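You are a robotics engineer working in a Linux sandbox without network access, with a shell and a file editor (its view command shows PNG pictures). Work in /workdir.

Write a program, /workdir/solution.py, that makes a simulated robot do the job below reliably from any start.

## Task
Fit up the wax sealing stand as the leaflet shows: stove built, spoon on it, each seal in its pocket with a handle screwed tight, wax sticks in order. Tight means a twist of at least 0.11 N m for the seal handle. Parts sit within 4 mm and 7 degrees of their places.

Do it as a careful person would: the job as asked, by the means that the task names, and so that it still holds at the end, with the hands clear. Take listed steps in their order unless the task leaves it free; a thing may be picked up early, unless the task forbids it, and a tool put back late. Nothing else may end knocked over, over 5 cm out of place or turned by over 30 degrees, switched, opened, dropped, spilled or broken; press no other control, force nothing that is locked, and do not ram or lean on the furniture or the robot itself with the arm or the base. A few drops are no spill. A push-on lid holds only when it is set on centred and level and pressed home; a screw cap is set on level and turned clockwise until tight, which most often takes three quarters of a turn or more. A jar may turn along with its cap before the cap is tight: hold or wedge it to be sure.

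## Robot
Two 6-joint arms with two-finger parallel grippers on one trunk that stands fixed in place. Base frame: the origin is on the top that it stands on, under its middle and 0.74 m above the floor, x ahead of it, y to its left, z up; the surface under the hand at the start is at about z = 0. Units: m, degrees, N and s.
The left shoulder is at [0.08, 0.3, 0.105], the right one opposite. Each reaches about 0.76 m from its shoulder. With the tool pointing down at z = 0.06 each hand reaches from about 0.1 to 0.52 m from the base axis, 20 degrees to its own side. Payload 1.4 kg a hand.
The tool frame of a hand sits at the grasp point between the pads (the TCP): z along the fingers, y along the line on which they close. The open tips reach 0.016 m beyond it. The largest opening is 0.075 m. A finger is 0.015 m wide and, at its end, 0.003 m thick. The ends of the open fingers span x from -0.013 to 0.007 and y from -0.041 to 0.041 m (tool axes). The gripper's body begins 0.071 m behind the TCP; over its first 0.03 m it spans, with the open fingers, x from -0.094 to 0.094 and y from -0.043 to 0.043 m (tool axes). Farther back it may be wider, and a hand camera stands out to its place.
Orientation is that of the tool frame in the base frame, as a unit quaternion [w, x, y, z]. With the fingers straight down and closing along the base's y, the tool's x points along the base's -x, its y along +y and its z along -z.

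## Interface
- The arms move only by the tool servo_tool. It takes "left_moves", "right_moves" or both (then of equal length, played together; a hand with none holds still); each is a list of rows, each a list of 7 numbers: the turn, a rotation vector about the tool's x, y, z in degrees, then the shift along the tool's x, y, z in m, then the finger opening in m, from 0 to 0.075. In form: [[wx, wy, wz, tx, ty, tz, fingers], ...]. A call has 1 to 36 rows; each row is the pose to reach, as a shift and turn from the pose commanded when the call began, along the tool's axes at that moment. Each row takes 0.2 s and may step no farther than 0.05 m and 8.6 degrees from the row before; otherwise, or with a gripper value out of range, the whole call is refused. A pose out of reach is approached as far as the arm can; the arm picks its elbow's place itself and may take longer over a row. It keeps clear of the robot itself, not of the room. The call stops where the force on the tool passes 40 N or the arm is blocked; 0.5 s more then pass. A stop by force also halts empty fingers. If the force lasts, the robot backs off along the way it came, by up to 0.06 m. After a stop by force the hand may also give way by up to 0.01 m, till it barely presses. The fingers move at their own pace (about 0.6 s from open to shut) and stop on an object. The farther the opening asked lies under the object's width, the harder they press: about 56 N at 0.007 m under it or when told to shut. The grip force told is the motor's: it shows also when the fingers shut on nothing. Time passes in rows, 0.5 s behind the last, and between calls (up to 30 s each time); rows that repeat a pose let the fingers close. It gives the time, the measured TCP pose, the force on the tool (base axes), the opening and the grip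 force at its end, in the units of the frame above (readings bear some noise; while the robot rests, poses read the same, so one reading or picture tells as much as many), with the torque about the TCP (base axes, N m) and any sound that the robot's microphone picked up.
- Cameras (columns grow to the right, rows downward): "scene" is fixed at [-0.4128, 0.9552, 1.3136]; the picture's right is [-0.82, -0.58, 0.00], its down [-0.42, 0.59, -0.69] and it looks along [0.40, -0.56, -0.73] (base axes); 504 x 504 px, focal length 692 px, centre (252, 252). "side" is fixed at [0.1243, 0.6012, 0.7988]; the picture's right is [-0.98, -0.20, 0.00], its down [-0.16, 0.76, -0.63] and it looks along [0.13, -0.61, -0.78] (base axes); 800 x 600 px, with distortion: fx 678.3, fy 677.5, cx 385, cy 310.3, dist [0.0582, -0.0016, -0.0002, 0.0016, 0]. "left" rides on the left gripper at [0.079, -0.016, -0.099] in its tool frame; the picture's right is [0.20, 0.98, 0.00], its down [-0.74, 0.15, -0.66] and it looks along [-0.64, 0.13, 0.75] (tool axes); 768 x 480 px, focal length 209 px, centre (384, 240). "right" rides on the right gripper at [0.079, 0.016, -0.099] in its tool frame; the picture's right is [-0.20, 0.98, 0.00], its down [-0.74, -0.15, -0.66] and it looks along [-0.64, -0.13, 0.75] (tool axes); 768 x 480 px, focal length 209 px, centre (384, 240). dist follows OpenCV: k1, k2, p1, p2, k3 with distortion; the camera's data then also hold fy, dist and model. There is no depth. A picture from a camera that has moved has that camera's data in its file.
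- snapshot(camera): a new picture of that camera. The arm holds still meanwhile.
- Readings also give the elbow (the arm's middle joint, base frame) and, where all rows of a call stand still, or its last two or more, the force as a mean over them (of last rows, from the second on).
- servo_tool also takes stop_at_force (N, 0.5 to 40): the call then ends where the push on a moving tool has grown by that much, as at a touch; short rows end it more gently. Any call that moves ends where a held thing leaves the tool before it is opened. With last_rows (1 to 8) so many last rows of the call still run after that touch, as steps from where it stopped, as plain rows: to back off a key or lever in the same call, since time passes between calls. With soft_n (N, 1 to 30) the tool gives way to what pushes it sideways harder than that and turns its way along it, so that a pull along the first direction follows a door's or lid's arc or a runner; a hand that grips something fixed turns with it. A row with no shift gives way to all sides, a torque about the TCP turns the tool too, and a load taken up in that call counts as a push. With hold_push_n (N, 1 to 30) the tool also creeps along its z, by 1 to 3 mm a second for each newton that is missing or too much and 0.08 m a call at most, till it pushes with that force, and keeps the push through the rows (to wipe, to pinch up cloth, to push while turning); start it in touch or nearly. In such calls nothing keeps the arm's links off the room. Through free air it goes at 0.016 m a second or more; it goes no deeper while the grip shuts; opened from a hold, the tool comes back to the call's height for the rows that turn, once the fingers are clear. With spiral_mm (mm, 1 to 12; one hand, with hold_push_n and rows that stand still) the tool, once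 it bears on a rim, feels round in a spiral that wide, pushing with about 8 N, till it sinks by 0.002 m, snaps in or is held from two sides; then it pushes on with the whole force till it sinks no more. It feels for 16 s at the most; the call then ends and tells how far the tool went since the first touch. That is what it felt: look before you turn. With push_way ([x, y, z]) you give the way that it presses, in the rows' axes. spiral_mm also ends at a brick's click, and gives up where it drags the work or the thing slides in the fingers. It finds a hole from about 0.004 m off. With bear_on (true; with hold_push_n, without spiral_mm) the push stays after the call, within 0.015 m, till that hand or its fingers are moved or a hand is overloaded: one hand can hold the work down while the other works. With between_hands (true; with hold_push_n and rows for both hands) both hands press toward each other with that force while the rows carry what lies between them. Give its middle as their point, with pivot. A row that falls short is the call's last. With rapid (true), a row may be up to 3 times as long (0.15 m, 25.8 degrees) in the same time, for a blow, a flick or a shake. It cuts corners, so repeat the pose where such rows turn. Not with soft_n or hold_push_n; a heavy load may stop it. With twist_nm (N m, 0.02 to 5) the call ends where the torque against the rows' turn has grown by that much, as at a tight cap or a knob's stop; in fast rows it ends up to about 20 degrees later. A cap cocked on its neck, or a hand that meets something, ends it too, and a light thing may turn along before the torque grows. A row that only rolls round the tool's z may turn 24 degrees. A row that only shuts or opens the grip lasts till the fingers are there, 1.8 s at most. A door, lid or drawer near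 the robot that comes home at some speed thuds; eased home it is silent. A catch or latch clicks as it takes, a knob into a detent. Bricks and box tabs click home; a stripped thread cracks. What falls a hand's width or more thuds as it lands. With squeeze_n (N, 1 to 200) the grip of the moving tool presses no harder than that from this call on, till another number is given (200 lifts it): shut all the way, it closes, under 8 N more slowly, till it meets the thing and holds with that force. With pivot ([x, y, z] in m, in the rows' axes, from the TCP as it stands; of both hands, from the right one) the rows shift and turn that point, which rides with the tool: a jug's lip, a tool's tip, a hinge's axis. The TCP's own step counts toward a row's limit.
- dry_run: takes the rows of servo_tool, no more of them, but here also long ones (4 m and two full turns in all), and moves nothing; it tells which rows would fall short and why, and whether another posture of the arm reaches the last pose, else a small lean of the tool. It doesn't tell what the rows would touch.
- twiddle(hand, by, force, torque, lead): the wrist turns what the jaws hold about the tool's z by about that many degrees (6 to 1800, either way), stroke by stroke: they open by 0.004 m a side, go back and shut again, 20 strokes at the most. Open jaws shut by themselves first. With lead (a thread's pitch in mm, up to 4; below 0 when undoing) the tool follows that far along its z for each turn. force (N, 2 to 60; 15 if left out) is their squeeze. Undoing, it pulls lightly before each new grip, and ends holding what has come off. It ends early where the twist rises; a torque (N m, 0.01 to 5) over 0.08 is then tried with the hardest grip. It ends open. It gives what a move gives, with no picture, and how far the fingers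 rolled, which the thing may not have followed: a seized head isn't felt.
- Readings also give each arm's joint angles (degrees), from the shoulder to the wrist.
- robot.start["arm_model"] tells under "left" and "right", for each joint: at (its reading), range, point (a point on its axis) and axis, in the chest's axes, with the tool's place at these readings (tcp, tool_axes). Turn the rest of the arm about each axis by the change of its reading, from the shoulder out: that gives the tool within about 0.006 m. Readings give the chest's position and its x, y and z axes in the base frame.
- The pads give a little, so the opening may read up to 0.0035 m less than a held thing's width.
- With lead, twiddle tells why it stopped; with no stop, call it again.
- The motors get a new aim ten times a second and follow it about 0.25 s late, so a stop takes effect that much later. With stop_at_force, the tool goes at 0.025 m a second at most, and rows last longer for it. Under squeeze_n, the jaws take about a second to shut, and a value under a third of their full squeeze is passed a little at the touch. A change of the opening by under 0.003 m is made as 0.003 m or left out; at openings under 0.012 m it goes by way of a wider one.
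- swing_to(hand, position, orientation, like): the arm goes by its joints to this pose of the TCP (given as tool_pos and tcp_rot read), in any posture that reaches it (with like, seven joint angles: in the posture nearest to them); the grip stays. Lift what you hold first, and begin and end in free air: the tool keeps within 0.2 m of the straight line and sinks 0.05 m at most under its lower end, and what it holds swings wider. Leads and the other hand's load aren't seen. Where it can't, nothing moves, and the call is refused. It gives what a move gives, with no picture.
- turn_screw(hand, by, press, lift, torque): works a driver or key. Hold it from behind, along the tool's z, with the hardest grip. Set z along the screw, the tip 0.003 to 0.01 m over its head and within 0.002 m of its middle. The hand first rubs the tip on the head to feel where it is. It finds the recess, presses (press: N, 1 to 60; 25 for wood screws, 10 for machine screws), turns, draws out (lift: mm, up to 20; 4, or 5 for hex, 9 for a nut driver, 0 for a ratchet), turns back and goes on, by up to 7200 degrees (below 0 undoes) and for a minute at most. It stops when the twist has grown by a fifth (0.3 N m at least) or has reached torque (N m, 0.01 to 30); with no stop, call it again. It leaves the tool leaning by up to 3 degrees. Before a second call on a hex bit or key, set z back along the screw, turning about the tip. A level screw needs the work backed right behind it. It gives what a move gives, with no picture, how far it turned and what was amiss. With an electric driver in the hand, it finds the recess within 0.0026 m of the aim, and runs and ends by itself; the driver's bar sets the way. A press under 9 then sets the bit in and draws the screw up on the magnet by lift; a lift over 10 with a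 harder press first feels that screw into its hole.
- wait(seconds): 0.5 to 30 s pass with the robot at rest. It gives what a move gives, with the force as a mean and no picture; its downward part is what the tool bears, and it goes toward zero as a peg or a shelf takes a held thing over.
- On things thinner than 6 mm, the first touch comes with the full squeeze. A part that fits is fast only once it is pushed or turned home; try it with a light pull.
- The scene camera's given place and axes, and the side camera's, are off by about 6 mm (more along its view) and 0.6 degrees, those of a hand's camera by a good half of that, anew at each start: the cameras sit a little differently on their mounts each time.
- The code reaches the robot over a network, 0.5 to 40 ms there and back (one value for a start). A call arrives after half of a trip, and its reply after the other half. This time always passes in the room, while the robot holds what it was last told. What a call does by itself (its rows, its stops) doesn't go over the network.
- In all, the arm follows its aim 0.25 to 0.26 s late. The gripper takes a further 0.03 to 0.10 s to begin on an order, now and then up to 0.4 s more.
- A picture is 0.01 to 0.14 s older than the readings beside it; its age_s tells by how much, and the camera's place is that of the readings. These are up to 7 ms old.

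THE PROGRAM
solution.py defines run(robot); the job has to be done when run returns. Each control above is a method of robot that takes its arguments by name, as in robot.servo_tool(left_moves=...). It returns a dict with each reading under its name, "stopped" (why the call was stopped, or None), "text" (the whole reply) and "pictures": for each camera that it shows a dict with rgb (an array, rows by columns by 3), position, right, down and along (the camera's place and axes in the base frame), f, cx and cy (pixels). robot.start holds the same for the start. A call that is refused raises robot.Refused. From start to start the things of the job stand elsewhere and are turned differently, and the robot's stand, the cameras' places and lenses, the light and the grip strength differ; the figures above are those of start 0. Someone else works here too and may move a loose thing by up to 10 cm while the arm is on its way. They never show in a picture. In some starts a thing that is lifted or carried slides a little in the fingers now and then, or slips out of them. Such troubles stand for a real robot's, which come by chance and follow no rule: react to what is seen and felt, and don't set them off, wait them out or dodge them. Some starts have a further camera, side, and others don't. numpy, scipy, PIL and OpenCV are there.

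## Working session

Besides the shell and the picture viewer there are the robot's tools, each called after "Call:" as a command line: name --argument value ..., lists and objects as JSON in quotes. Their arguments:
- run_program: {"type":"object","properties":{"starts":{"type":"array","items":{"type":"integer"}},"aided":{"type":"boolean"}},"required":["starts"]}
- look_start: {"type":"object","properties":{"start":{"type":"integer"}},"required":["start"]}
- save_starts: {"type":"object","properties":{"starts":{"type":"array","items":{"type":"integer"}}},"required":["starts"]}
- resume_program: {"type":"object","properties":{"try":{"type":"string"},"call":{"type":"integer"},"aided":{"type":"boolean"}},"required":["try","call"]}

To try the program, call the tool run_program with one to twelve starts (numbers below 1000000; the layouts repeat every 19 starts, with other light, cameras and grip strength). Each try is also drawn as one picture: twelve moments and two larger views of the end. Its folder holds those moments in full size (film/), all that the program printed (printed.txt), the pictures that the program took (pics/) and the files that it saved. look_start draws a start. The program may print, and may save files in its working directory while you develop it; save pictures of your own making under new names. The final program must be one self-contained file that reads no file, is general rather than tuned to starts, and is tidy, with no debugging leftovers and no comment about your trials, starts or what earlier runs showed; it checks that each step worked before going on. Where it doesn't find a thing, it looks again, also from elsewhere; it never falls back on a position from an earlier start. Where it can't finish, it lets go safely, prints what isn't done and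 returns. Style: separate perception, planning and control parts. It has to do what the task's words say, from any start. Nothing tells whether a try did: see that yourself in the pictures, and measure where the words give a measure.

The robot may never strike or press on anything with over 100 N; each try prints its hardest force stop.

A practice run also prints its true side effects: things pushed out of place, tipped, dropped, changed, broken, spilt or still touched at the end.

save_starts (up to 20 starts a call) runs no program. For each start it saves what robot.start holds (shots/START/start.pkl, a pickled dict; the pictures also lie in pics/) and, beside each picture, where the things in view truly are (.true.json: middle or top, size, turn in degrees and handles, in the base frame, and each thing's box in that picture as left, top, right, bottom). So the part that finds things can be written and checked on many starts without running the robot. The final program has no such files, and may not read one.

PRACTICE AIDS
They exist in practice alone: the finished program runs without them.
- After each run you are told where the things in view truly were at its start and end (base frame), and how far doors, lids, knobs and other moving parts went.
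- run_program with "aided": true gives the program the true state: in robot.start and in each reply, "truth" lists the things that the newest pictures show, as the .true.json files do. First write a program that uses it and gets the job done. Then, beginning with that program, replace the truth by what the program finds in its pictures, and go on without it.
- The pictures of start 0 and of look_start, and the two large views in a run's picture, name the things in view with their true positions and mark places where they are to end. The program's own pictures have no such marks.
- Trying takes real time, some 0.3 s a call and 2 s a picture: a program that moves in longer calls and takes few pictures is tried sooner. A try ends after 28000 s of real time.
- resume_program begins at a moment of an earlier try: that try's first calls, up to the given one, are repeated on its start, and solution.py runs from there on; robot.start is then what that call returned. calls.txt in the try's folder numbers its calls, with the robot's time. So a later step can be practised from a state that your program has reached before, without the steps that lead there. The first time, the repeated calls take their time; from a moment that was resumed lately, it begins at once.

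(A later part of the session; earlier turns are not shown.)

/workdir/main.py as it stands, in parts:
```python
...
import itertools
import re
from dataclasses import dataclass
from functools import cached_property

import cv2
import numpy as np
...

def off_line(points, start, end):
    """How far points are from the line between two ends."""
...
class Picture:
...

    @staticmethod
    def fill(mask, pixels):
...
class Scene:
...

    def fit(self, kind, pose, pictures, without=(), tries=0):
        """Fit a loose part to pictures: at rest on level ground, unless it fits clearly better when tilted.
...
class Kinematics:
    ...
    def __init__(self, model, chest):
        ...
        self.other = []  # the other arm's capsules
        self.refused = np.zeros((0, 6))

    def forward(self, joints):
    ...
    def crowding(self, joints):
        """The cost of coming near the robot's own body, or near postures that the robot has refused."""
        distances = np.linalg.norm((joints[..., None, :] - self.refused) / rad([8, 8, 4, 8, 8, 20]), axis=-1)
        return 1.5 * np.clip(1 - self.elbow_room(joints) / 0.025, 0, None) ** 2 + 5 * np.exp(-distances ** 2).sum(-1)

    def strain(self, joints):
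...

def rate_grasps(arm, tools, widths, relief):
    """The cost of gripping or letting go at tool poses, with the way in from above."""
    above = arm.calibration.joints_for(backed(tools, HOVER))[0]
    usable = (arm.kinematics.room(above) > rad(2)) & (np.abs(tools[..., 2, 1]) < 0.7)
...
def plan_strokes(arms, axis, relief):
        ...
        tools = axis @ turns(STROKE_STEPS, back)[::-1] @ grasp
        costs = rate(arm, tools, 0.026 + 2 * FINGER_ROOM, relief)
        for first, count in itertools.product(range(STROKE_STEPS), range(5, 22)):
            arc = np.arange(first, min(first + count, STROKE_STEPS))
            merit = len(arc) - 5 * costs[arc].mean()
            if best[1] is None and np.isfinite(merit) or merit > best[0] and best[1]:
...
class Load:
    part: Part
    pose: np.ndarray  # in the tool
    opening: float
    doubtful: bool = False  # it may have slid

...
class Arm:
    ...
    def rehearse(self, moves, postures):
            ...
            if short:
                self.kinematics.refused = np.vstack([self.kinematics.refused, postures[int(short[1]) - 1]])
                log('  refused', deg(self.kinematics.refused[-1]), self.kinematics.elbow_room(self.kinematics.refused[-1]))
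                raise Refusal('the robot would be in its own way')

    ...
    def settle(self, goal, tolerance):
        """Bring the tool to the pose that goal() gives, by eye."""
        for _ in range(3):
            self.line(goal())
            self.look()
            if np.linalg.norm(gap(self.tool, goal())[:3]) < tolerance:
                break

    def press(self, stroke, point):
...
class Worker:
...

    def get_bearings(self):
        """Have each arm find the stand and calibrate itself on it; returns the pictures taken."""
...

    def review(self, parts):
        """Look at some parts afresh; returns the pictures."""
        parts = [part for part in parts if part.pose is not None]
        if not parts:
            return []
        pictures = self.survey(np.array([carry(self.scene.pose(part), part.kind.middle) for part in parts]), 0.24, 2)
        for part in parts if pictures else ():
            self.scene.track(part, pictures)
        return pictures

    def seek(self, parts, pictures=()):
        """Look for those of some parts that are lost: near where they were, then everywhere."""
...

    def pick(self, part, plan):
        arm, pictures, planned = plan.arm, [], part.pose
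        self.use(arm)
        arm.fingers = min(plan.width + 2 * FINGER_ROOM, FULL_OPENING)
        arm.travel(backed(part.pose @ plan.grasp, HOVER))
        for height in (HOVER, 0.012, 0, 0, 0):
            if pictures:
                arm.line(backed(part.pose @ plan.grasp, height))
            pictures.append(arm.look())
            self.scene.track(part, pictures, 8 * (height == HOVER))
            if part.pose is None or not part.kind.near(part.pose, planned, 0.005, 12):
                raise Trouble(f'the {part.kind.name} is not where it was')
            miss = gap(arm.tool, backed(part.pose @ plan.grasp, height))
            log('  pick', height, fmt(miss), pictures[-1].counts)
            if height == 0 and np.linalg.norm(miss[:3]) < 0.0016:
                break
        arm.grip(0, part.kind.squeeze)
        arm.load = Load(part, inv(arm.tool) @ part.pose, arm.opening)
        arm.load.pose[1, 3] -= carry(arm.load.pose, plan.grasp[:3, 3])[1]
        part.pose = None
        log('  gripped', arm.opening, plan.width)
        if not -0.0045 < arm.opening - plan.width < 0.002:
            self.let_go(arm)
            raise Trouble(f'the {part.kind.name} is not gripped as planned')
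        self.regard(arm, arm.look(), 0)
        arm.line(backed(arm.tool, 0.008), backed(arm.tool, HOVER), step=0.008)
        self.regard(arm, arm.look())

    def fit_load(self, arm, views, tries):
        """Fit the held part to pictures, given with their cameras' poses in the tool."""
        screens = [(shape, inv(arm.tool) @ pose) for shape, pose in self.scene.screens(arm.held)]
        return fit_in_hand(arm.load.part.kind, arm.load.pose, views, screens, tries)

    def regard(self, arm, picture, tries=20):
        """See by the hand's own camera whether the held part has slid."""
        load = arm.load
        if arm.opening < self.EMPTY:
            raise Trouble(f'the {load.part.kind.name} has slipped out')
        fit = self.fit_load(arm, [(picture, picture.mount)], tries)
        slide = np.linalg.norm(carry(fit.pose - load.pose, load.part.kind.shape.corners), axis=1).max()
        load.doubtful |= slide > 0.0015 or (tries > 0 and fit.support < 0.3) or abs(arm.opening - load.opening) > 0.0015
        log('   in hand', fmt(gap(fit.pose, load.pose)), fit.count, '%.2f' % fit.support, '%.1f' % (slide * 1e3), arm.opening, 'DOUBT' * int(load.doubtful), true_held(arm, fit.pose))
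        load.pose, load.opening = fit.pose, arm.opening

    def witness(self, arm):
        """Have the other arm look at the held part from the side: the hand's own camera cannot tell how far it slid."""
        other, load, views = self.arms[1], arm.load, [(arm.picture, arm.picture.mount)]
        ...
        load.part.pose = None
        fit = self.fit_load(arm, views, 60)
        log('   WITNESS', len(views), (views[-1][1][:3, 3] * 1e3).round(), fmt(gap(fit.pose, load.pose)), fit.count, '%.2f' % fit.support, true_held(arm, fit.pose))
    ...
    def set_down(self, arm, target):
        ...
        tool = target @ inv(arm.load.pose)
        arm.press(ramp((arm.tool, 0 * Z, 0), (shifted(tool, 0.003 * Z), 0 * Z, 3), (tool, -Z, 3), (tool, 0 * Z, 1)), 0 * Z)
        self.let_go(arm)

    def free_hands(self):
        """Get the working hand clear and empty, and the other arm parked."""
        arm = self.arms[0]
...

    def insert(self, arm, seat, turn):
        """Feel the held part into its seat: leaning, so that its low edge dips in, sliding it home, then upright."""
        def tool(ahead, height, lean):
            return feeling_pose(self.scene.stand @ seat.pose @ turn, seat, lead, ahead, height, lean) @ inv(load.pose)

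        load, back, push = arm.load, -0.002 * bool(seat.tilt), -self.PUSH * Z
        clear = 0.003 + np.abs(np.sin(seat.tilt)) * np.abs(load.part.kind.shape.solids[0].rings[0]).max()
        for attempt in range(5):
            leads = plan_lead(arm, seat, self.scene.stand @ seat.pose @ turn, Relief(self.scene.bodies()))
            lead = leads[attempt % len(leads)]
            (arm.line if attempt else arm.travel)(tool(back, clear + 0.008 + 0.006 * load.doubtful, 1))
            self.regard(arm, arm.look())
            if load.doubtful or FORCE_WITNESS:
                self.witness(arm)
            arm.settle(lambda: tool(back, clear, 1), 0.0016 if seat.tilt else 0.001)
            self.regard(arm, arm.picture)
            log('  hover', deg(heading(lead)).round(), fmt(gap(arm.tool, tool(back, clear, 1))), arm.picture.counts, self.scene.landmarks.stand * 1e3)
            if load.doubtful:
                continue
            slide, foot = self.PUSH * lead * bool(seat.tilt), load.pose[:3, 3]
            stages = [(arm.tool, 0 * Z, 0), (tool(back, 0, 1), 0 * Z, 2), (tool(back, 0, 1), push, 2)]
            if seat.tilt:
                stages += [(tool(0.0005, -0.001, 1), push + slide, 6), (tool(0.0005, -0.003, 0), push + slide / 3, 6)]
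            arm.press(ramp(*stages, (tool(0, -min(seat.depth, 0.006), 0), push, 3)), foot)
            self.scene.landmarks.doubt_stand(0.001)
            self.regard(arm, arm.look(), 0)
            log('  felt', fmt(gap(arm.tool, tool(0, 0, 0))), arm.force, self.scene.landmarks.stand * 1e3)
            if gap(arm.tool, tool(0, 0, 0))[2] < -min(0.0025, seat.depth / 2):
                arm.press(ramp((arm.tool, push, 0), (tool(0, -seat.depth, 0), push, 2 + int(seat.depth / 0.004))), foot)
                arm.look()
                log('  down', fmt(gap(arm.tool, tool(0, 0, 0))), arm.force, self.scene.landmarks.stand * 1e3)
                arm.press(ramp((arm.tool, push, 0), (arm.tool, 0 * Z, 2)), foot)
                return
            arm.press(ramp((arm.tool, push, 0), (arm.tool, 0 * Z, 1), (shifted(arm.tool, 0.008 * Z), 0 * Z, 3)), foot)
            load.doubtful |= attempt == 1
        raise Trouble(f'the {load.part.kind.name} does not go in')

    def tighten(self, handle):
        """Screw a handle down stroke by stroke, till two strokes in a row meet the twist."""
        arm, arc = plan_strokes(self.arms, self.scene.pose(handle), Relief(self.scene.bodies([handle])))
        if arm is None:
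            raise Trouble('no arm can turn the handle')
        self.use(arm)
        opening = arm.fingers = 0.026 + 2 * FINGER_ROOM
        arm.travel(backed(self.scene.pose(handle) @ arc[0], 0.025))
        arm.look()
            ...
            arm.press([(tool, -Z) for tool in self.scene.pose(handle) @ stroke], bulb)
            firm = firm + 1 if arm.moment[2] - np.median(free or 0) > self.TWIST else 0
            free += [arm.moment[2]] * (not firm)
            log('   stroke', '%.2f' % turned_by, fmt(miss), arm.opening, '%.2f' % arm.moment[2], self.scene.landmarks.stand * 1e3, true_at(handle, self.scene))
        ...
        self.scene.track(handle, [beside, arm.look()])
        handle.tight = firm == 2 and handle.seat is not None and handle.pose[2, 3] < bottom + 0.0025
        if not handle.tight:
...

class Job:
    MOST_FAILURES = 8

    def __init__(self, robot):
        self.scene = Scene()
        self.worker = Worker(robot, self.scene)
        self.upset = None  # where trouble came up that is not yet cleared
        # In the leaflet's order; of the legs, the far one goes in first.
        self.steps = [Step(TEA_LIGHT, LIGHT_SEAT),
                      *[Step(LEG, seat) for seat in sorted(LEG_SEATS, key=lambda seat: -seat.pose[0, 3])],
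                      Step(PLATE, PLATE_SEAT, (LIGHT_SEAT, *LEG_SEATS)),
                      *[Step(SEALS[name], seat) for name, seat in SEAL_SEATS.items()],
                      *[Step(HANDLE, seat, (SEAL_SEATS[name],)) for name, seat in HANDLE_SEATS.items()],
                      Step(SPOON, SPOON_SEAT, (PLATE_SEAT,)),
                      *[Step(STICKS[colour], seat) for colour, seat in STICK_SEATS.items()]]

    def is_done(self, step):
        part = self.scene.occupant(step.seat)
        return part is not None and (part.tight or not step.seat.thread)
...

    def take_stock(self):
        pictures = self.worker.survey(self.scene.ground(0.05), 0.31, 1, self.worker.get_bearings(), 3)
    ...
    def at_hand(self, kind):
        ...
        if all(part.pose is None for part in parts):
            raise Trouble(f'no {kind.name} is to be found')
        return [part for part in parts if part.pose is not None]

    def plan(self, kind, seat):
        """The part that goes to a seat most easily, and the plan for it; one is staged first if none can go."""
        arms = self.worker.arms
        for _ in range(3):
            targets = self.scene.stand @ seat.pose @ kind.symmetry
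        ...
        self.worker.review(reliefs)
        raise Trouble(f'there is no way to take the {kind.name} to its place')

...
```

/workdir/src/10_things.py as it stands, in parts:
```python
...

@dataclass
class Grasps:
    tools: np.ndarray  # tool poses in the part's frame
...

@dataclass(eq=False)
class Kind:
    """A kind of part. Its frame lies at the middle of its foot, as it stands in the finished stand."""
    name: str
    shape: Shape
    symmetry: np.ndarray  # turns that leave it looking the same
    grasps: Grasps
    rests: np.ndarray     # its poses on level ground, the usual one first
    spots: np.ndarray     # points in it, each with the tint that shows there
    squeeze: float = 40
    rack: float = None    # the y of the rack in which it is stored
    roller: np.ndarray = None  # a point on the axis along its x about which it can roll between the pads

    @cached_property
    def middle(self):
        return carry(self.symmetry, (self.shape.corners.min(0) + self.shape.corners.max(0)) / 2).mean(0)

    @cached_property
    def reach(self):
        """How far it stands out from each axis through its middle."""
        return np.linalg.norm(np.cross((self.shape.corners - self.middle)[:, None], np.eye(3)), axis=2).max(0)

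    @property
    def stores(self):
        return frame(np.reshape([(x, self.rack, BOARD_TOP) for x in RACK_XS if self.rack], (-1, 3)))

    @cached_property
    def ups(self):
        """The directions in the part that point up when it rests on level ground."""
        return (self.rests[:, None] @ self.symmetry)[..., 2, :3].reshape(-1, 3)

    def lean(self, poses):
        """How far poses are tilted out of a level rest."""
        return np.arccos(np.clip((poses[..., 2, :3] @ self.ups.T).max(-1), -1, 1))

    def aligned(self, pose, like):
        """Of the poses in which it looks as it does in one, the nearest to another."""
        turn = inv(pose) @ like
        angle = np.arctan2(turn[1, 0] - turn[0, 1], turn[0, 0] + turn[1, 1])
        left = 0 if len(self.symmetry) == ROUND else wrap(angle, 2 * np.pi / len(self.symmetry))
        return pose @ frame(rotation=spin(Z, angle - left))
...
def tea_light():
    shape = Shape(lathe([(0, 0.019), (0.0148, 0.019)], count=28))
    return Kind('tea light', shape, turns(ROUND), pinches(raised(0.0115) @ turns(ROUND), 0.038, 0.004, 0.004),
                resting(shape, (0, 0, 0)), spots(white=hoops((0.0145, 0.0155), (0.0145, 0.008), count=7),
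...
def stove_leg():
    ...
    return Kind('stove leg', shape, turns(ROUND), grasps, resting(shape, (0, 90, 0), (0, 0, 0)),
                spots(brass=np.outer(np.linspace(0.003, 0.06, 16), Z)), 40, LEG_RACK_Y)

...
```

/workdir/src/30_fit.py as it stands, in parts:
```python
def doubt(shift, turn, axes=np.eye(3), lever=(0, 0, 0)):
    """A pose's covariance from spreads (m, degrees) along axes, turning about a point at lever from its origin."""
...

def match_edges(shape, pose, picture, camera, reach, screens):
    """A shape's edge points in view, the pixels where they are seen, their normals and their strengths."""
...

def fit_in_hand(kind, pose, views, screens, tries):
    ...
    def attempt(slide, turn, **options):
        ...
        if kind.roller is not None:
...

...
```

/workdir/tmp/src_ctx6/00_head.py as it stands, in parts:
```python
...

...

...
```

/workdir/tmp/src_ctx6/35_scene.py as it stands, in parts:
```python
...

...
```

```bash
cd /workdir && cat > tmp/e3.py <<'E'
import sys;sys.path.insert(0,'/workdir/tmp')
from sub import *
# ---- things
sub('10_things.py',"pinches(raised(0.0115) @ turns(ROUND), 0.038, 0.004, 0.004)","pinches(raised(0.0128) @ turns(ROUND), 0.038, 0.004, 0.002)")
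sub('10_things.py',"    squeeze: float = 40\n","    squeeze: float = 55\n")
sub('10_things.py',"0.06, 16), Z)), 40, LEG_RACK_Y)","0.06, 16), Z)), rack=LEG_RACK_Y)")
sub('10_things.py','''    def lean(self, poses):''','''    def doubt(self, pose, shift, turn):
        """The covariance of a pose, from spreads of the middle (m) and of the turns about it (degrees)."""
        return doubt(shift, turn, lever=pose[:3, :3] @ self.middle)

    def lean(self, poses):''')
between('10_things.py','''@dataclass(eq=False)
class Seat''',None,'''@dataclass(eq=False)
class Seat:
    """A part's place in the stand's frame, and the way into it."""
    kind: Kind
    pose: np.ndarray
    depth: float         # how far the part sinks from the first touch on
    tilt: float = 0.0    # the lean at which its leading edge is slid home; negative where it goes over a stud
    leads: tuple = tuple(range(0, 360, 30))  # the directions in which it can be slid, in degrees
    thread: float = 0.0  # how far it is then screwed down
    covers: tuple = ()   # the seats that have to be filled first

    @property
    def doubt(self):
        return self.kind.doubt(self.pose, [0.0008, 0.0008, 0.0008 + self.thread / 4], [1.2, 1.2, 2])

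    def snapped(self, pose):
        """The pose in this seat that a pose comes close to; None if there is none."""
        exact = self.kind.aligned(shifted(self.pose, np.clip(pose[2, 3] - self.pose[2, 3], -self.thread, 0) * Z), pose)
        return exact if self.kind.near(pose, exact, 0.003, 5.5) else None


@dataclass(eq=False)
class Part:
    kind: Kind
    pose: np.ndarray = None   # in the cell, or in the stand's frame if it has a seat; None while it is held or lost
    doubt: np.ndarray = None  # that pose's covariance
    seat: Seat = None
    last: np.ndarray = None   # its pose in the cell when it was lost
    tight: bool = False


def sunk(kind, place, depth, tilt, *leads):
    return Seat(kind, frame((*place, STAND_TOP - depth)), depth, rad(tilt), *leads)


DIAGONALS = (45, 135, 225, 315)
THREAD_PITCH = 0.001


def leaflet_order():
    """The seats in the order in which the leaflet fills them; of the legs, the far one comes first."""
    stove = [sunk(TEA_LIGHT, STOVE, 0.006, 5)] + [sunk(LEG, STOVE + hole, 0.0195, 10) for hole in TRIPOD[[1, 0, 2]]]
    plate = Seat(PLATE, frame((*STOVE, 0.0808)), 0.008, covers=tuple(stove))
    seals = [sunk(SEALS[name], POCKETS[name], 0.0078, 8, leads)
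             for name, leads in [('square', DIAGONALS), ('hexagon', range(30, 360, 60)), ('oval', (90, 270))]]
    handles = [Seat(HANDLE, seat.pose @ raised(0.0222), 0.0048, -rad(8), thread=0.004, covers=(seat,)) for seat in seals]
    spoon = Seat(SPOON, frame((*STOVE, 0.0778), spin(X, rad(1.5)) @ spin(Z, np.pi / 2)), 0.011, covers=(plate,))
    sticks = [sunk(STICKS[colour], hole, 0.02, 8, DIAGONALS) for colour, hole in STICK_HOLES.items()]
    return [*stove, plate, *seals, *handles, spoon, *sticks]


SEATS = leaflet_order()


''')
# doubt() to geometry
s=open('/workdir/src/30_fit.py').read();i=s.index('def doubt(');j=s.index('def match_edges');d=s[i:j]
open('/workdir/src/30_fit.py','w').write(s[:i]+s[j:])
sub('00_head.py','def tool_pose(',d+'def tool_pose(')
# ---- scene
between('35_scene.py','    def accept(','    def ground(','''    def covered(self, part):
        return any(other.seat and part.seat in other.seat.covers for other in self.parts)

    def accept(self, part, seat):
        """Count a loose part as seated if it is where a seat would have it."""
        exact = None if part.pose is None else seat.snapped(inv(self.stand) @ part.pose)
        if exact is not None:
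            part.pose, part.doubt, part.seat = exact, seat.doubt, seat
        return exact is not None

    def loose(self, without=()):
        """The shapes and poses of the parts that lie or sit somewhere."""
        return [(part.kind.shape, self.pose(part)) for part in self.parts if part.pose is not None and part not in without]

    def bodies(self, without=()):
        """Everything to keep clear of, with the lost parts where they were last."""
        lost = [(part.kind.shape, part.last) for part in self.parts if part.last is not None]
        return [(BOARD_SHAPE, np.eye(4)), (STAND_SHAPE, self.stand), (ROBOT_SHAPE, self.robot),
                (SURROUNDS_SHAPE, np.eye(4)), self.leaflet] + self.unseen + lost + self.loose(without)

''')
between('35_scene.py','    def fit(self','    def place_leaflet','''    def examine(self, kind, pose, covariance, pictures, without=()):
        """Fit a part that is supposed to be at a pose."""
        views = [(picture, picture.pose) for picture in pictures]
        return fit_shape(kind.shape, pose, covariance, views, self.screens(pose, without))

    def track(self, part, pictures):
        """Refine a part's pose by pictures; it is lost if they belie it, or if it has left its seat."""
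        kind, pose, seat = part.kind, self.pose(part), part.seat
        fit = self.examine(kind, pose, part.doubt, sharpest(pictures, kind, pose), [part])
        log('    track', kind.name, fmt(gap(kind.aligned(fit.pose, pose), pose)), fit.count, '%.2f' % fit.support)
        if fit.count >= 20:
            part.pose, part.seat = kind.aligned(fit.pose, pose), None
            if fit.support < BORNE_OUT or seat and not self.accept(part, seat):
                self.lose(part, pose)

''')
sub('30_fit.py','''@dataclass
class Fit:''','''BORNE_OUT = 0.32  # the least support that a part has where it truly is


@dataclass
class Fit:''')
between('30_fit.py','def fit_in_hand',None,'''def fit_in_hand(kind, pose, views, screens, tries):
    """Two fits of a held part, all in the tool's frame: where it was, and the best of some tries as if it had slid."""
    def attempt(slide, turn, **options):
        covariance = doubt([slide, 0.0003, slide], [0.5, turn, 0.5], lever=-pose[:3, 3])
        if kind.roller is not None:
            covariance += doubt([0] * 3, [2 * turn, 0, 0], pose[:3, :3], pose[:3, :3] @ kind.roller)
        if options:
            step = draws.multivariate_normal(np.zeros(6), covariance / 2)
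            options['start'] = nudged(options['start'], step * draws.choice([0.4, 1]))
        return fit_shape(kind.shape, pose, covariance, views, screens, 0.0001, **options)

    kept = best = attempt(0.0007, 1.5)
    draws = np.random.default_rng(0)
    for _ in range(tries * (kept.support < 0.75)):
        fit = attempt(0.004, 8, start=best.pose, reaches=(8, 5, 3, 2, 1.5)[draws.integers(3):])
        best = fit if fit.support > best.support and fit.count > 0.7 * kept.count else best
    return kept, best


''')
# ---- finder
between('37_find.py','    def sighting(','    def find(','''    def levelled(self, kind, pose):
        """The rest on level ground that is nearest to a pose."""
        up = pose[:3, :3] @ kind.ups[np.argmax(kind.ups @ pose[2, :3])]
        return self.scene.dropped(kind, turned(pose, unit(np.cross(up, Z)) * angle_between(up, Z), carry(pose, kind.middle)))

    def shaken(self, kind, pose):
        turn = pose[:3, :3] @ (self.draws.normal(size=3) * np.minimum(0.006 / kind.reach, rad(20)))
        return shifted(turned(pose, turn, carry(pose, kind.middle)), self.draws.normal(size=3) * [0.002, 0.002, 0.001])

    def fit_loose(self, kind, pose):
        """Settle a rough pose by the edges: at rest on level ground, unless it fits clearly better tilted or aloft."""
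        def resting(guess):
            guess = self.levelled(kind, guess)
            fit = self.scene.examine(kind, guess, kind.doubt(guess, [0.003, 0.003, 0.0004], [0.5, 0.5, 6]), pictures)
            return fit.support, fit

        def tilted(guess):
            fit = self.scene.examine(kind, guess, kind.doubt(guess, [0.003, 0.003, 0.002], [6] * 3), pictures)
            return fit.support - 0.06 - 0.06 * (abs(self.scene.dropped(kind, fit.pose)[2, 3] - fit.pose[2, 3]) > 0.002), fit

        pictures = sharpest(self.pictures, kind, pose)
        merit, best = max(resting(pose), tilted(pose), key=first)
        for k in range(12):
            if merit > 0.62 or best.support < 0.03 * (k - 3):
                break
            merit, best = max((merit, best), (tilted if k % 3 else resting)(self.shaken(kind, best.pose)), key=first)
        return max((merit, best), resting(best.pose), key=first)[1]

    def fit_seated(self, seat):
        """Fit a part in a seat, unless it fits clearly better stuck above it or askew."""
        kind, pose = seat.kind, self.scene.stand @ seat.pose
        pictures = sharpest(self.pictures, kind, pose)
        fits = [(0, self.scene.examine(kind, shifted(pose, -drop * Z), seat.doubt, pictures)) for drop in {0, seat.thread}]
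        for rise in np.arange(0.004, seat.depth + 0.003, 0.003):
            stuck = shifted(pose, rise * Z)
            fits.append((0.05, self.scene.examine(kind, stuck, seat.doubt, pictures)))
            fits += [(0.1, self.scene.examine(kind, guess, kind.doubt(guess, [0.002] * 3, [6] * 3), pictures))
                     for guess in (self.shaken(kind, stuck) for _ in range(4))]
        return max(fits, key=lambda option: option[1].support - option[0])[1]

    def fits(self, kind):
        """Fits, each with a handicap for being unusual: in a seat or the rack, where last seen, then at rest anywhere."""
        lasts = [part.last for part in self.scene.parts if part.kind is kind and part.last is not None]
        for seat in SEATS:
            apart = [np.linalg.norm((last - self.scene.stand @ seat.pose)[:2, 3]) for last in lasts]
            if seat.kind is kind and not self.scene.occupant(seat) and min(apart, default=1) < 0.04:
                yield -0.05, self.fit_seated(seat)
        stored = self.best(kind, kind.stores, 3, 0)
        for pose in stored:
            covariance = doubt([0.0004] * 3, [2, 2, 2], lever=0.008 * Z)
            yield -0.05, self.scene.examine(kind, pose, covariance, sharpest(self.pictures, kind, pose))
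        known = self.best(kind, np.reshape([*stored, *lasts], (-1, 4, 4)), 3, 0)
        yield from ((0, self.fit_loose(kind, pose)) for pose in [*known, *self.polish(kind, known)])
        for k, rest in enumerate(kind.rests):
            poses = self.suggest(kind, rest)
            for count in (40, 10):
                poses = self.polish(kind, self.best(kind, poses, count, -0.3))
            yield from ((0.04 * (k + bool(kind.rack)), self.fit_loose(kind, pose)) for pose in self.best(kind, poses, 4, 0.15))

    def likeliest(self, kind):
        """How sure the surest sighting of a part of a kind is (0 if there is none), and its fit."""
        best = (0, None)
        for handicap, fit in self.fits(kind):
            colour = self.colour(kind, fit.pose[None])[0]
            log('     ', kind.name, (carry(fit.pose, kind.middle) * 1e3).round(), fit.pose[2, :3], fit.count, '%.2f %.2f' % (fit.support, colour), handicap)
            if fit.support > BORNE_OUT + 0.02 and colour > 0.25:
                best = max(best, (fit.support * np.sqrt(colour) - handicap, fit), key=first)
            if best[0] > (0.42 if kind.rack else 0.5):
                break
        return best

''')
between('37_find.py','                kind, (sure, pose) = max(',None,'''                kind, (sure, fit) = max(sightings.items(), key=lambda item: item[1][0])
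                if sure <= 0:
                    break
                part = next(part for part in group if part.kind is kind)
                part.pose, part.last = kind.aligned(fit.pose, frame(rotation=spin(Z, heading(fit.pose[:3, 2]))) @ LYING), None
                part.doubt = fit.covariance + kind.doubt(fit.pose, [0.0004, 0.0004, 0.0002], [0.2, 0.2, 1])
                group.remove(part)
                self.claim([(kind.shape, fit.pose)])
                sightings = {kind: (sure, other) for kind, (sure, other) in sightings.items()
                             if sure <= 0 or np.linalg.norm((other.pose - fit.pose)[:3, 3]) > 0.03}


''')
sub('00_head.py','def wrap(','''def first(pair):
    return pair[0]


def wrap(''')
E
./py tmp/e3.py && ./build.sh && cat tmp/t_find.py
```

```text
from ds2 import *
import time
G=gt()
def parts():
    return [Part(k) for k in [*STICKS.values(),*[LEG]*3,*[HANDLE]*3,SPOON,PLATE,TEA_LIGHT,*SEALS.values()]]
def scene_for(P,r):
    sc=Scene();sc.landmarks.stand=P[-1].meta['stand'];sc.unseen=[]
    L=pickle.load(open(glob.glob(f'/workdir/runs/{r}*')[0]+'/log.pkl','rb'))
    S=[t['centre'] for n,k,x in L for t in x.get('truth',[]) if t['name']=='sealing stand'][0];sc.robot=frame([-S[0],-S[1],0])
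    sc.place_leaflet(P)
    return sc
if __name__=='__main__':
  if 'q' in sys.argv[1]: main.log=lambda *a:None
  for r in [RUNS[int(i)] for i in sys.argv[2:]]:
    P,T=load(r);P=[p for p in P if p.located]
    if 's' in sys.argv[1]: P=P[:int(open(f'runs/{r}/my.txt').read().split()[1])-2]
    sc=scene_for(P,r);sc.parts=parts();t0=time.time()
    Finder(sc,P).find(sc.parts);print(r,len(P),'%.0fs'%(time.time()-t0));out=[]
    for p in sc.parts:
        if p.pose is None: out.append(p.kind.name+' MISSING');continue
        c=carry(p.pose,p.kind.middle);n='sealing wax stick' if 'stick' in p.kind.name else p.kind.name
        t=min([t for t in T if t['name']==n],key=lambda t:np.linalg.norm(t['centre']-c),default=None)
        out.append('%s %s t%.0f/%s'%(p.kind.name[:3]+n[-3:],t and ((c-t['centre'])*1e3).round().astype(int),deg(angle_between(p.pose[:3,2],Z)),t and t['tilt']))
    print('  ',' | '.join(o for o in out if 'v' in sys.argv[1] or not re.search(r'(ick|leg|eal) .[-01 ]*. t0.0',o)),flush=True)
```

```bash
cd /workdir && cat > tmp/e4.py <<'E'
import sys;sys.path.insert(0,'/workdir/tmp')
from sub import *
sub('00_head.py','''def first(pair):
    return pair[0]


''','')
sub('00_head.py','from functools import cached_property\n','from functools import cached_property\nfrom operator import itemgetter\n')
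sub('00_head.py','import re\n','import re\nfrom collections import Counter\n')
sub('37_find.py','key=first','key=itemgetter(0)',9)
sub('00_head.py','def off_line(','''def turn_between(a, b):
    """The rotation vector that takes one direction to another by the shortest way."""
    return unit(np.cross(a, b)) * angle_between(a, b)


def off_line(''')
sub('37_find.py','unit(np.cross(up, Z)) * angle_between(up, Z)','turn_between(up, Z)')
sub('60_arm.py','''    pose: np.ndarray  # in the tool
    opening: float
''','''    pose: np.ndarray   # in the tool, by the last picture
    known: np.ndarray  # the same, as gripped or as last seen from the side
    opening: float
''')
between('70_skills.py','    def review(','    def seek(','''    def review(self, parts):
        """Look afresh at some parts, and at where the lost ones were; returns the pictures."""
        known = [part for part in parts if part.pose is not None and not self.scene.covered(part)]
        points = [carry(self.scene.pose(part), part.kind.middle) for part in known]
        points += [carry(part.last, part.kind.middle) for part in self.scene.parts if part.last is not None]
        pictures = self.survey(np.array(points), 0.24, 2) if points else []
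        for part in known if pictures else ():
            self.scene.track(part, pictures)
        return pictures

''')
between('70_skills.py','    def pick(','    def fit_load(','''    def pick(self, part, plan):
        arm, pictures, planned = plan.arm, [], part.pose
        self.use(arm)
        arm.fingers = min(plan.width + 2 * FINGER_ROOM, FULL_OPENING)
        arm.travel(backed(part.pose @ plan.grasp, HOVER))
        for height in (HOVER, 0.012, 0, 0, 0):
            if pictures:
                arm.line(backed(part.pose @ plan.grasp, height))
            pictures.append(arm.look())
            part.pose = planned
            self.scene.track(part, pictures)
            if part.pose is None:
                raise Trouble(f'the {part.kind.name} is not where it was')
            miss = gap(arm.tool, backed(part.pose @ plan.grasp, height))
            log('  pick', height, fmt(miss), pictures[-1].counts)
            if height == 0 and np.linalg.norm(miss[:3]) < 0.0016:
                break
        arm.grip(0, part.kind.squeeze)
        # The pads centre the part between them and square it up.
        pose = inv(arm.tool) @ part.pose
        gripped = pose @ plan.grasp
        pose = shifted(turned(pose, turn_between(gripped[:3, 1], Y), gripped[:3, 3]), -gripped[1, 3] * Y)
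        arm.load, part.pose = Load(part, pose, pose, arm.opening), None
        log('  gripped', arm.opening, plan.width)
        if not -0.0045 < arm.opening - plan.width < 0.002:
            self.let_go(arm)
            raise Trouble(f'the {part.kind.name} is not gripped as planned')
        arm.line(backed(arm.tool, 0.008), backed(arm.tool, HOVER), step=0.008)
        self.regard(arm, arm.look())

''')
between('70_skills.py','    def fit_load(','    def witness(','''    def fit_load(self, arm, views, tries):
        """Fit the held part to pictures, given with their cameras' poses in the tool."""
        screens = [(shape, inv(arm.tool) @ pose) for shape, pose in self.scene.screens(arm.held)]
        return fit_in_hand(arm.load.part.kind, arm.load.known, views, screens, tries)

    def regard(self, arm, picture, tries=20):
        """See by the hand's own camera whether the held part has slid."""
        load = arm.load
        if arm.opening < self.EMPTY:
            raise Trouble(f'the {load.part.kind.name} has slipped out')
        kept, best = self.fit_load(arm, [(picture, picture.mount)], tries)
        fit = best if best.support > kept.support + 0.06 else kept
        slide = np.linalg.norm(carry(fit.pose - load.known, load.part.kind.shape.corners), axis=1).max()
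        load.doubtful |= slide > 0.002 or (tries > 0 and fit.support < 0.3) or abs(arm.opening - load.opening) > 0.0015
        log('   in hand', fmt(gap(fit.pose, load.known)), fit.count, '%.2f %.2f' % (kept.support, best.support), '%.1f' % (slide * 1e3), arm.opening, 'DOUBT' * int(load.doubtful), true_held(arm, kept.pose))
        load.pose, load.opening = kept.pose, arm.opening

''')
between('70_skills.py','        fit = self.fit_load(arm, views, 60)','    @staticmethod','''        kept, best = self.fit_load(arm, views, 60)
        fit = best if best.support > kept.support + 0.1 / len(views) ** 2 else kept
        log('   WITNESS', len(views), (views[-1][1][:3, 3] * 1e3).round(), fmt(gap(fit.pose, load.known)), fit.count, '%.2f %.2f' % (kept.support, best.support), true_held(arm, fit.pose))
        load.pose, load.known, load.doubtful = fit.pose, fit.pose, False
        if fit.support < 0.25:
            raise Trouble(f'it is not clear how the {load.part.kind.name} sits in the hand')

    def let_go(self, arm):
        """Open the fingers and back off; the part counts as lost. Returns pictures of where it may have come to rest."""
        self.scene.lose(arm.load.part, arm.held)
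        arm.load = None
        arm.grip(max(arm.opening, 0.008) + 0.002 + 2 * FINGER_ROOM)
        beside = arm.look()
        self.back_off(arm)
        return [beside, arm.look()]

''')
sub('70_skills.py','''(tool, 0 * Z, 1)), 0 * Z)
        self.let_go(arm)
''','''(tool, 0 * Z, 1)), 0 * Z)
        part = arm.load.part
        self.let_go(arm)
        self.seek([part], self.review([]))
''')
sub('70_skills.py','''            if arm.opening < self.EMPTY:
                self.scene.lose(arm.load.part, arm.held)
''','''            if arm.opening < self.EMPTY:
                self.scene.lose(arm.load.part, self.scene.dropped(arm.load.part.kind, arm.held))
''')
between('70_skills.py','    def insert(','    def tighten(','''    def insert(self, arm, seat, turn):
        """Feel the held part into its seat: leaning, so that its low edge dips in, sliding it home, then upright.
        Returns whether it went all the way down."""
        def tool(ahead, height, lean):
            return feeling_pose(self.scene.stand @ seat.pose @ turn, seat, lead, ahead, height, lean) @ inv(load.pose)

        def depth():
            return gap(tool(0, 0, 0), arm.tool)[2]

        load, back, push = arm.load, -0.002 * bool(seat.tilt), -self.PUSH * Z
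        clear = 0.003 + np.abs(np.sin(seat.tilt)) * np.abs(load.part.kind.shape.solids[0].rings[0]).max()
        for attempt in range(5):
            leads = plan_lead(arm, seat, self.scene.stand @ seat.pose @ turn, Relief(self.scene.bodies()))
            lead = leads[attempt % len(leads)]
            (arm.line if attempt else arm.travel)(tool(back, clear + 0.008 + 0.006 * load.doubtful, 1))
            self.regard(arm, arm.look())
            if load.doubtful or FORCE_WITNESS:
                self.witness(arm)
            miss = arm.settle(lambda: tool(back, clear, 1), 0.0016 if seat.tilt else 0.001)
            self.regard(arm, arm.picture)
            log('  hover', deg(heading(lead)).round(), fmt(gap(arm.tool, tool(back, clear, 1))), arm.picture.counts, self.scene.landmarks.stand * 1e3)
            load.doubtful |= miss > 0.004
            if load.doubtful:
                continue
            slide, foot = self.PUSH * lead * bool(seat.tilt), load.pose[:3, 3]
            stages = [(arm.tool, 0 * Z, 0), (tool(back, 0, 1), 0 * Z, 2), (tool(back, 0, 1), push, 2)]
            if seat.tilt:
                stages += [(tool(0.0005, -0.001, 1), push + slide, 6), (tool(0.0005, -0.003, 0), push + slide / 3, 6)]
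            arm.press(ramp(*stages, (tool(0, -min(seat.depth, 0.006), 0), push, 3)), foot)
            self.scene.landmarks.doubt_stand(0.001)
            self.regard(arm, arm.look(), 0)
            log('  felt', fmt(gap(arm.tool, tool(0, 0, 0))), arm.force, self.scene.landmarks.stand * 1e3)
            if depth() > 0.0025:
                for harder in (1, 2.5):
                    rows = 2 + int((seat.depth - depth()) / 0.004)
                    arm.press(ramp((arm.tool, push, 0), (tool(0, -seat.depth, 0), harder * push, max(rows, 2))), foot)
                    self.regard(arm, arm.look(), 0)
                    log('  down', fmt(gap(arm.tool, tool(0, 0, 0))), arm.force, self.scene.landmarks.stand * 1e3)
                    if depth() > seat.depth - 0.0025:
                        break
                arm.press(ramp((arm.tool, push, 0), (arm.tool, 0 * Z, 2)), foot)
                return depth() > seat.depth - 0.0035 and not load.doubtful
            arm.press(ramp((arm.tool, push, 0), (arm.tool, 0 * Z, 1), (shifted(arm.tool, 0.008 * Z), 0 * Z, 3)), foot)
            load.doubtful = True
        raise Trouble(f'the {load.part.kind.name} does not go in')

    def place(self, arm, seat, turn):
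        """Leave the held part in a seat, and see that it sits there."""
        part = arm.load.part
        home, pictures = self.insert(arm, seat, turn), self.let_go(arm)
        if home:
            part.pose, part.last = self.scene.stand @ seat.pose @ turn, None
            self.scene.accept(part, seat)
            self.scene.track(part, pictures)
        if not part.seat:
            self.seek([part], self.review([]))
            if not self.scene.accept(part, seat):
                raise Trouble(f'the {part.kind.name} does not sit in its place')
        log('  seated', home, true_at(part, self.scene))

''')
sub('70_skills.py','''"""Screw a handle down stroke by stroke, till two strokes in a row meet the twist."""''','''"""Screw a handle down stroke by stroke, till one stroke clearly meets the twist, or two in a row meet it."""''')
sub('70_skills.py','''            firm = firm + 1 if arm.moment[2] - np.median(free or 0) > self.TWIST else 0
''','''            twist = arm.moment[2] - np.median(free or 0)
            firm = firm + 1 + (twist > 1.4 * self.TWIST and len(free) > 2) if twist > self.TWIST else 0
''')
sub('70_skills.py','firm == 2 and handle.seat','firm >= 2 and handle.seat')
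sub('60_arm.py','''        """Bring the tool to the pose that goal() gives, by eye."""
        for _ in range(3):
            self.line(goal())
            self.look()
            if np.linalg.norm(gap(self.tool, goal())[:3]) < tolerance:
                break
''','''        """Bring the tool to the pose that goal() gives, by eye; returns how far it is off."""
        for _ in range(3):
            self.line(goal())
            self.look()
            miss = np.linalg.norm(gap(self.tool, goal())[:3])
            if miss < tolerance:
                break
        return miss
''')
sub('45_plan.py','''        costs = rate(arm, tools, 0.026 + 2 * FINGER_ROOM, relief)
''','''        costs = rate_grasps(arm, tools, 0.026, relief, 0.02)
''')
sub('45_plan.py','merit = len(arc) - 5 * costs[arc].mean()','merit = len(arc) - 3 * costs[arc].mean()')
sub('45_plan.py','def rate_grasps(arm, tools, widths, relief):','def rate_grasps(arm, tools, widths, relief, hover=HOVER):')
sub('45_plan.py','joints_for(backed(tools, HOVER))[0]','joints_for(backed(tools, hover))[0]')
sub('70_skills.py','arc[0], 0.025))','arc[0], 0.02))')
# shunned postures
sub('40_kin.py','        self.refused = np.zeros((0, 6))\n','        self.shunned, self.dislikes = np.zeros((0, 6)), np.zeros(0)  # postures that have led to trouble\n')
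sub('40_kin.py','''        """The cost of coming near the robot's own body, or near postures that the robot has refused."""
        distances = np.linalg.norm((joints[..., None, :] - self.refused) / rad([8, 8, 4, 8, 8, 20]), axis=-1)
        return 1.5 * np.clip(1 - self.elbow_room(joints) / 0.025, 0, None) ** 2 + 5 * np.exp(-distances ** 2).sum(-1)
''','''        """The cost of coming near the robot's own body, or near shunned postures."""
        distances = np.linalg.norm((joints[..., None, :] - self.shunned) / rad([8, 8, 4, 8, 8, 20]), axis=-1)
        return 1.5 * np.clip(1 - self.elbow_room(joints) / 0.025, 0, None) ** 2 + np.exp(-distances ** 2) @ self.dislikes

    def shun(self, joints, dislike):
        self.shunned, self.dislikes = np.vstack([self.shunned, joints]), np.append(self.dislikes, dislike)
''')
sub('60_arm.py','''                self.kinematics.refused = np.vstack([self.kinematics.refused, postures[int(short[1]) - 1]])
                log('  refused', deg(self.kinematics.refused[-1]), self.kinematics.elbow_room(self.kinematics.refused[-1]))
''','''                self.kinematics.shun(postures[int(short[1]) - 1], 5)
                log('  refused', deg(self.kinematics.shunned[-1]), self.kinematics.elbow_room(self.kinematics.shunned[-1]))
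''')
sub('10_things.py','''@dataclass(eq=False)
class Seat''','''class Impasse(Trouble):
    """A step could not be planned."""


@dataclass(eq=False)
class Seat''')
between('80_job.py','@dataclass(eq=False)\nclass Step','    def take_stock','''class Job:
    MOST_FAILURES = 8  # at one seat

    def __init__(self, robot):
        self.scene = Scene()
        self.worker = Worker(robot, self.scene)
        self.upset = None  # where trouble came up that is not yet cleared
        self.failures = Counter()

    def is_done(self, seat):
        part = self.scene.occupant(seat)
        return part is not None and (part.tight or not seat.thread)

    def next_seat(self):
        return next((seat for seat in SEATS if not self.is_done(seat) and self.failures[seat] < self.MOST_FAILURES
                     and all(map(self.scene.occupant, seat.covers))), None)

''')
sub('80_job.py',"raise Trouble(f'no {kind.name} is","raise Impasse(f'no {kind.name} is")
sub('80_job.py',"raise Trouble(f'there is no way","raise Impasse(f'there is no way")
sub('70_skills.py',"raise Trouble('no arm can turn","raise Impasse('no arm can turn")
sub('80_job.py','''    def plan(self, kind, seat):
        """The part that goes to a seat most easily, and the plan for it; one is staged first if none can go."""
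        arms = self.worker.arms
''','''    def plan(self, seat):
        """The part that goes to a seat most easily, and the plan for it; one is staged first if none can go."""
        kind, arms = seat.kind, self.worker.arms
''')
between('80_job.py','    def fit(self, kind',None,'''    def fill(self, seat):
        """Bring a loose part to a seat, and screw it down if the seat has a thread."""
        if not self.scene.occupant(seat) and not any(self.scene.accept(part, seat) for part in self.at_hand(seat.kind)):
            part, plan = self.plan(seat)
            log(part.kind.name, plan.arm.side, '%.2f' % plan.cost, deg(plan.arm.path_of(np.array([part.pose, plan.target]) @ plan.grasp)).round().tolist(), 't', now(self))
            turn = inv(self.scene.stand @ seat.pose) @ plan.target
            self.worker.pick(part, plan)
            self.worker.place(plan.arm, seat, turn)
        if not self.is_done(seat):
            self.worker.tighten(self.scene.occupant(seat))

    def attempt(self, action, *arguments):
        """Try an action, after clearing up any earlier trouble; returns the trouble that it ran into, if any."""
        try:
            if self.upset is not None:
                self.worker.recover(self.upset)
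                self.upset = None
            action(*arguments)
        except Trouble as trouble:
            print(f'Trouble: {trouble}.')
            log('TROUBLE', trouble, 't', now(self), where())
            dev_cap(self)
            arm = self.worker.arms[0]
            arm.kinematics.shun(arm.joints, 0.3)
            self.upset = arm.tool[:3, 3] if self.upset is None else self.upset
            return trouble

    def build(self):
        """Fill the seats; then inspect the stand, and do again what is amiss."""
        for _ in range(3):
            while seat := self.next_seat():
                if trouble := self.attempt(self.fill, seat):
                    self.failures[seat] += 3 if isinstance(trouble, Impasse) else 1
            log('inspect', now(self))
            if not self.attempt(self.worker.review, self.scene.parts) and not self.next_seat():
                break

    def do(self):
        try:
            self.take_stock()
        except Trouble as trouble:
            print(f'Trouble: {trouble}.')
        else:
            self.build()
        for _ in range(3):
            if not self.attempt(self.worker.withdraw):
                break
        undone = [seat.kind.name for seat in SEATS if not self.is_done(seat)]
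        print(f'Not done: {", ".join(undone)}.' if undone else 'The stand is fitted up.')
        log('END', undone, now(self))


def run(robot):
    Job(robot).do()
''')
sub('70_skills.py','''    def get_bearings(''','''    def withdraw(self):
        self.park(self.arms[0])

    def get_bearings(''')
open('/workdir/src/01_dev.py','a').write('''TROUBLES=[]
def dev_cap(job):
    TROUBLES.append(1)
    if len(TROUBLES)>=7 or float(now(job).split('/')[0])>2100: raise RuntimeError('dev cap')
''')
E
./py tmp/e4.py && ./build.sh && ./py tmp/undef.py main.py; sed -i 's/^    Finder(sc,P).find/    Finder(sc,P).find/' tmp/t_find.py; time sh tmp/allfind.sh
```

```text
undefined TRUE true_at
undefined HELD true_held
undefined NOW now
unused local thick finger_points
unused local middle resting
unused local i genexpr
unused local i genexpr
unused local hand elbow_room
unused local radii elbow_room
unused local forearm elbow_room
unused local start ramp
unused local before ramp
unused local end ramp
unused local after ramp
unused local arms plan
unused local targets plan
unused globals {'run', 'wax_stick'}
unused methods/attrs set()
017_start22 22 13s
 stoleg [0 0 0] t1/0 | seadle [0 0 -1] t84/85 | seadle [1 0 -1] t84/85 | seadle [0 0 0] t84/85 | meloon [1 0 -1] t3/4 | stoate [-6 -3 0] t0/0 | teaght [0 1 1] t0/0
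017_start24 24 20s
 stoleg [0 0 0] t1/0 | seadle [0 1 0] t84/84 | seadle [0 -1 0] t95/94 | seadle [0 -1 0] t84/85 | meloon [0 0 0] t3/4 | stoate [4 -6 0] t0/0 | teaght [0 1 1] t0/0
017_start27 25 14s
 seadle [1 0 -1] t84/85 | seadle [1 1 0] t84/85 | seadle [1 0 0] t84/84 | meloon [0 0 -1] t8/10 | stoate [6 1 0] t0/0 | teaght [0 1 0] t0/0
017_start28 25 14s
 seadle [0 0 1] t84/84 | seadle [0 0 1] t84/84 | seadle [1 0 0] t84/84 | meloon [0 0 -1] t3/4 | stoate [4 6 1] t16/16 | teaght [0 0 0] t0/0
017_start22 14 9s
 stoleg [0 0 0] t1/0 | seadle [0 1 0] t84/85 | seadle [1 0 -1] t84/85 | seadle [0 -1 0] t84/85 | meloon [1 0 -1] t3/4 | stoate [-6 -3 0] t0/0 | teaght [0 1 1] t0/0
017_start24 14 18s
 stoleg [0 0 0] t1/0 | seadle [0 1 1] t84/84 | seadle [-1 -1 0] t84/85 | seadle [-1 -1 1] t93/94 | meloon [0 0 0] t3/4 | stoate [4 -6 0] t0/0 | teaght [0 1 1] t0/0
017_start27 14 8s
 seadle [1 0 -1] t84/85 | seadle [0 1 0] t84/85 | seadle [1 0 0] t84/84 | meloon [0 0 -1] t8/10 | stoate [6 1 0] t0/0 | teaght [0 1 0] t0/0
017_start28 16 12s
 seadle [0 0 0] t84/84 | seadle [0 0 1] t84/84 | seadle [1 0 0] t84/84 | meloon [0 0 -1] t3/4 | stoate [4 6 1] t16/16 | teaght [0 0 0] t0/0
017_start29 24 15s
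 redick [2 1 0] t6/6 | stoleg [0 0 0] t1/0 | seadle [0 0 1] t84/85 | seadle [0 0 1] t84/84 | seadle [1 0 -1] t102/101 | meloon [-1 2 1] t14/39 | stoate [5 -4 2] t14/14 | teaght [0 0 1] t0/0
017_start31 23 12s
 stoleg [0 0 0] t1/0 | stoleg [0 0 0] t1/0 | stoleg [0 0 0] t1/0 | seadle [0 -1 -1] t84/85 | seadle [-1 0 0] t95/95 | seadle [1 0 -1] t84/85 | meloon [0 0 -1] t3/4 | stoate [6 2 1] t15/15 | teaght [0 0 2] t2/0
017_start33 23 14s
 stoleg [0 0 0] t1/0 | stoleg [0 0 0] t1/0 | seadle [0 0 0] t84/85 | seadle [1 0 1] t84/84 | seadle [0 0 1] t84/85 | meloon [1 0 0] t20/20 | stoate [4 6 0] t0/0 | teaght [-1 0 1] t25/25
017_start37 24 12s
 stoleg [0 0 0] t1/0 | stoleg [0 0 0] t1/0 | seadle [0 0 1] t84/85 | seadle [0 0 0] t77/77 | seadle [0 0 0] t84/84 | meloon [0 -1 -1] t24/23 | stoate [-1 6 0] t0/0 | teaght [0 0 1] t0/0
017_start29 15 11s
 redick [0 0 0] t7/6 | stoleg [0 0 0] t1/0 | seadle [0 1 1] t84/84 | seadle [1 0 1] t84/85 | seadle [0 0 -1] t102/101 | melting spoon MISSING | stoate [5 -4 1] t14/14 | teaght [0 0 1] t0/0
017_start31 15 13s
 stoleg [0 0 0] t1/0 | stoleg [0 0 0] t1/0 | stoleg [0 0 0] t1/0 | seadle [0 -1 -1] t84/85 | seadle [1 0 0] t84/85 | seadle [0 0 -1] t95/95 | meloon [0 0 -1] t3/4 | stoate [6 2 1] t15/15 | teaght [0 0 0] t0/0
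017_start33 14 10s
 stoleg [0 0 0] t1/0 | stoleg [0 0 0] t1/0 | seadle [0 0 1] t84/85 | seadle [0 0 0] t84/85 | seadle [1 0 0] t84/84 | meloon [0 0 0] t10/20 | stoate [4 6 0] t0/0 | teaght [-1 1 1] t26/25
017_start37 14 11s
 stoleg [0 0 0] t1/0 | stoleg [0 0 0] t1/0 | seadle [0 0 0] t84/85 | seadle [0 -1 0] t84/84 | seadle [0 0 0] t78/77 | meloon [-1 1 0] t16/23 | stoate [-1 6 0] t0/0 | teaght [0 0 1] t0/0
real	1m58.185s
user	3m25.499s
sys	0m2.355s
```

```bash
cd /workdir && (./py tmp/t_find.py s 4 | grep -i "      melting" ; echo;./py tmp/t_find.py v 4 | grep -i "      melting"; echo;  ./py tmp/t_find.py s 6 7 | grep -i "      melting")
```

```text
      melting spoon [-222.  175.   15.] [-0.1  0.   1. ] 600 0.29 0.39 0.0
      melting spoon [-229.  167.   15.] [-0.1 -0.   1. ] 573 0.20 0.19 0.0
      melting spoon [-199.  192.   15.] [-0.1  0.   1. ] 509 0.19 -0.11 0.0

      melting spoon [-222.  175.   14.] [-0.2  0.1  1. ] 576 0.35 0.43 0.0

      melting spoon [-234.  -63.    7.] [-0.1 -0.2  1. ] 603 0.53 0.64 0.0
      melting spoon [-235.  -76.    7.] [-0.1  0.   1. ] 577 0.23 0.39 0.0
      melting spoon [-217.  205.   12.] [0.  0.3 1. ] 721 0.43 0.59 0.0
      melting spoon [-299.  190.    7.] [-0.1  0.   1. ] 608 0.22 0.19 0.0
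      melting spoon [-299.  206.    6.] [-0.1  0.4  0.9] 562 0.39 0.31 0.0
      melting spoon [43. 33. 45.] [-0.1 -0.   1. ] 677 0.19 -0.17 0.0
```

```bash
cd /workdir && cat > tmp/e5.py <<'E'
import sys;sys.path.insert(0,'/workdir/tmp')
from sub import *
between('37_find.py','        def resting(guess):','    def fit_seated(','''        def fit_resting(guess):
            guess = self.levelled(kind, guess)
            return self.scene.examine(kind, guess, kind.doubt(guess, [0.003, 0.003, 0.0004], [0.5, 0.5, 6]), pictures)

        def fit_free(guess):
            return self.scene.examine(kind, guess, kind.doubt(guess, [0.003, 0.003, 0.002], [8] * 3), pictures)

        pictures, support = sharpest(self.pictures, kind, pose), attrgetter('support')
        level = fit_resting(pose)
        best = max(level, fit_free(pose), key=support)
        for k in range(24):
            if best.support > 0.72 - 0.008 * k or best.support < 0.025 * (k - 4):
                break
            best = max(best, (fit_free if k % 4 else fit_resting)(self.shaken(kind, best.pose)), key=support)
        level = max(level, fit_resting(best.pose), key=support)
        aloft = abs(self.scene.dropped(kind, best.pose)[2, 3] - best.pose[2, 3]) > 0.002
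        return best if best.support > level.support + 0.06 + 0.06 * aloft else level

''')
sub('00_head.py','import itemgetter','import attrgetter, itemgetter')
E
./py tmp/e5.py && ./build.sh && sed -i 's/(ick|leg|eal) .\[-01 \]\*. t0.0/(ick|leg|eal|ght) .[-01 ]*. t[01].0|dle .[-01 ]*. t84.8[45]|oon .[-01 ]*. t3.4/' tmp/t_find.py && time sh tmp/allfind.sh
```

```text
017_start22 22 14s
 stoate [-6 -3 0] t0/0
017_start24 24 16s
 seadle [0 -1 -1] t95/94 | stoate [4 -6 0] t0/0
017_start27 25 14s
 meloon [0 0 -1] t8/10 | stoate [6 1 0] t0/0
017_start28 25 16s
 seadle [2 -1 0] t84/84 | stoate [4 6 1] t16/16
017_start22 14 13s
 stoate [-6 -3 0] t0/0
017_start24 14 26s
 seadle [-1 -1 0] t95/94 | stoate [4 -6 0] t0/0
017_start27 14 8s
 meloon [0 0 -1] t8/10 | stoate [6 1 0] t0/0
017_start28 16 14s
 stoate [4 6 1] t16/16
017_start29 24 19s
 redick [2 2 0] t10/6 | seadle [0 0 2] t83/85 | seadle [1 0 -1] t102/101 | meloon [1 0 0] t42/39 | stoate [5 -4 2] t14/14
017_start31 23 13s
 seadle [0 0 -1] t95/95 | stoate [6 2 1] t15/15 | teaght [0 0 2] t2/0
017_start33 23 14s
 meloon [1 0 0] t20/20 | stoate [4 6 0] t0/0 | teaght [-1 0 1] t24/25
017_start37 24 17s
 seadle [0 0 0] t76/77 | meloon [-2 2 2] t54/23 | stoate [-1 6 0] t0/0
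017_start29 15 12s
 redick [0 1 0] t7/6 | seadle [1 0 -1] t102/101 | meloon [1 1 -1] t39/39 | stoate [5 -4 1] t14/14
017_start31 15 16s
 seadle [0 0 0] t95/95 | stoate [6 2 2] t15/15
017_start33 14 12s
 meloon [0 0 0] t19/20 | stoate [4 6 0] t0/0 | teaght [0 0 1] t26/25 | ovaeal [3 -1 -4] t90/0
017_start37 14 11s
 seadle [0 0 0] t77/77 | meloon [0 -1 -1] t22/23 | stoate [-1 6 0] t0/0
real	2m8.127s
user	3m49.862s
sys	0m1.975s
```

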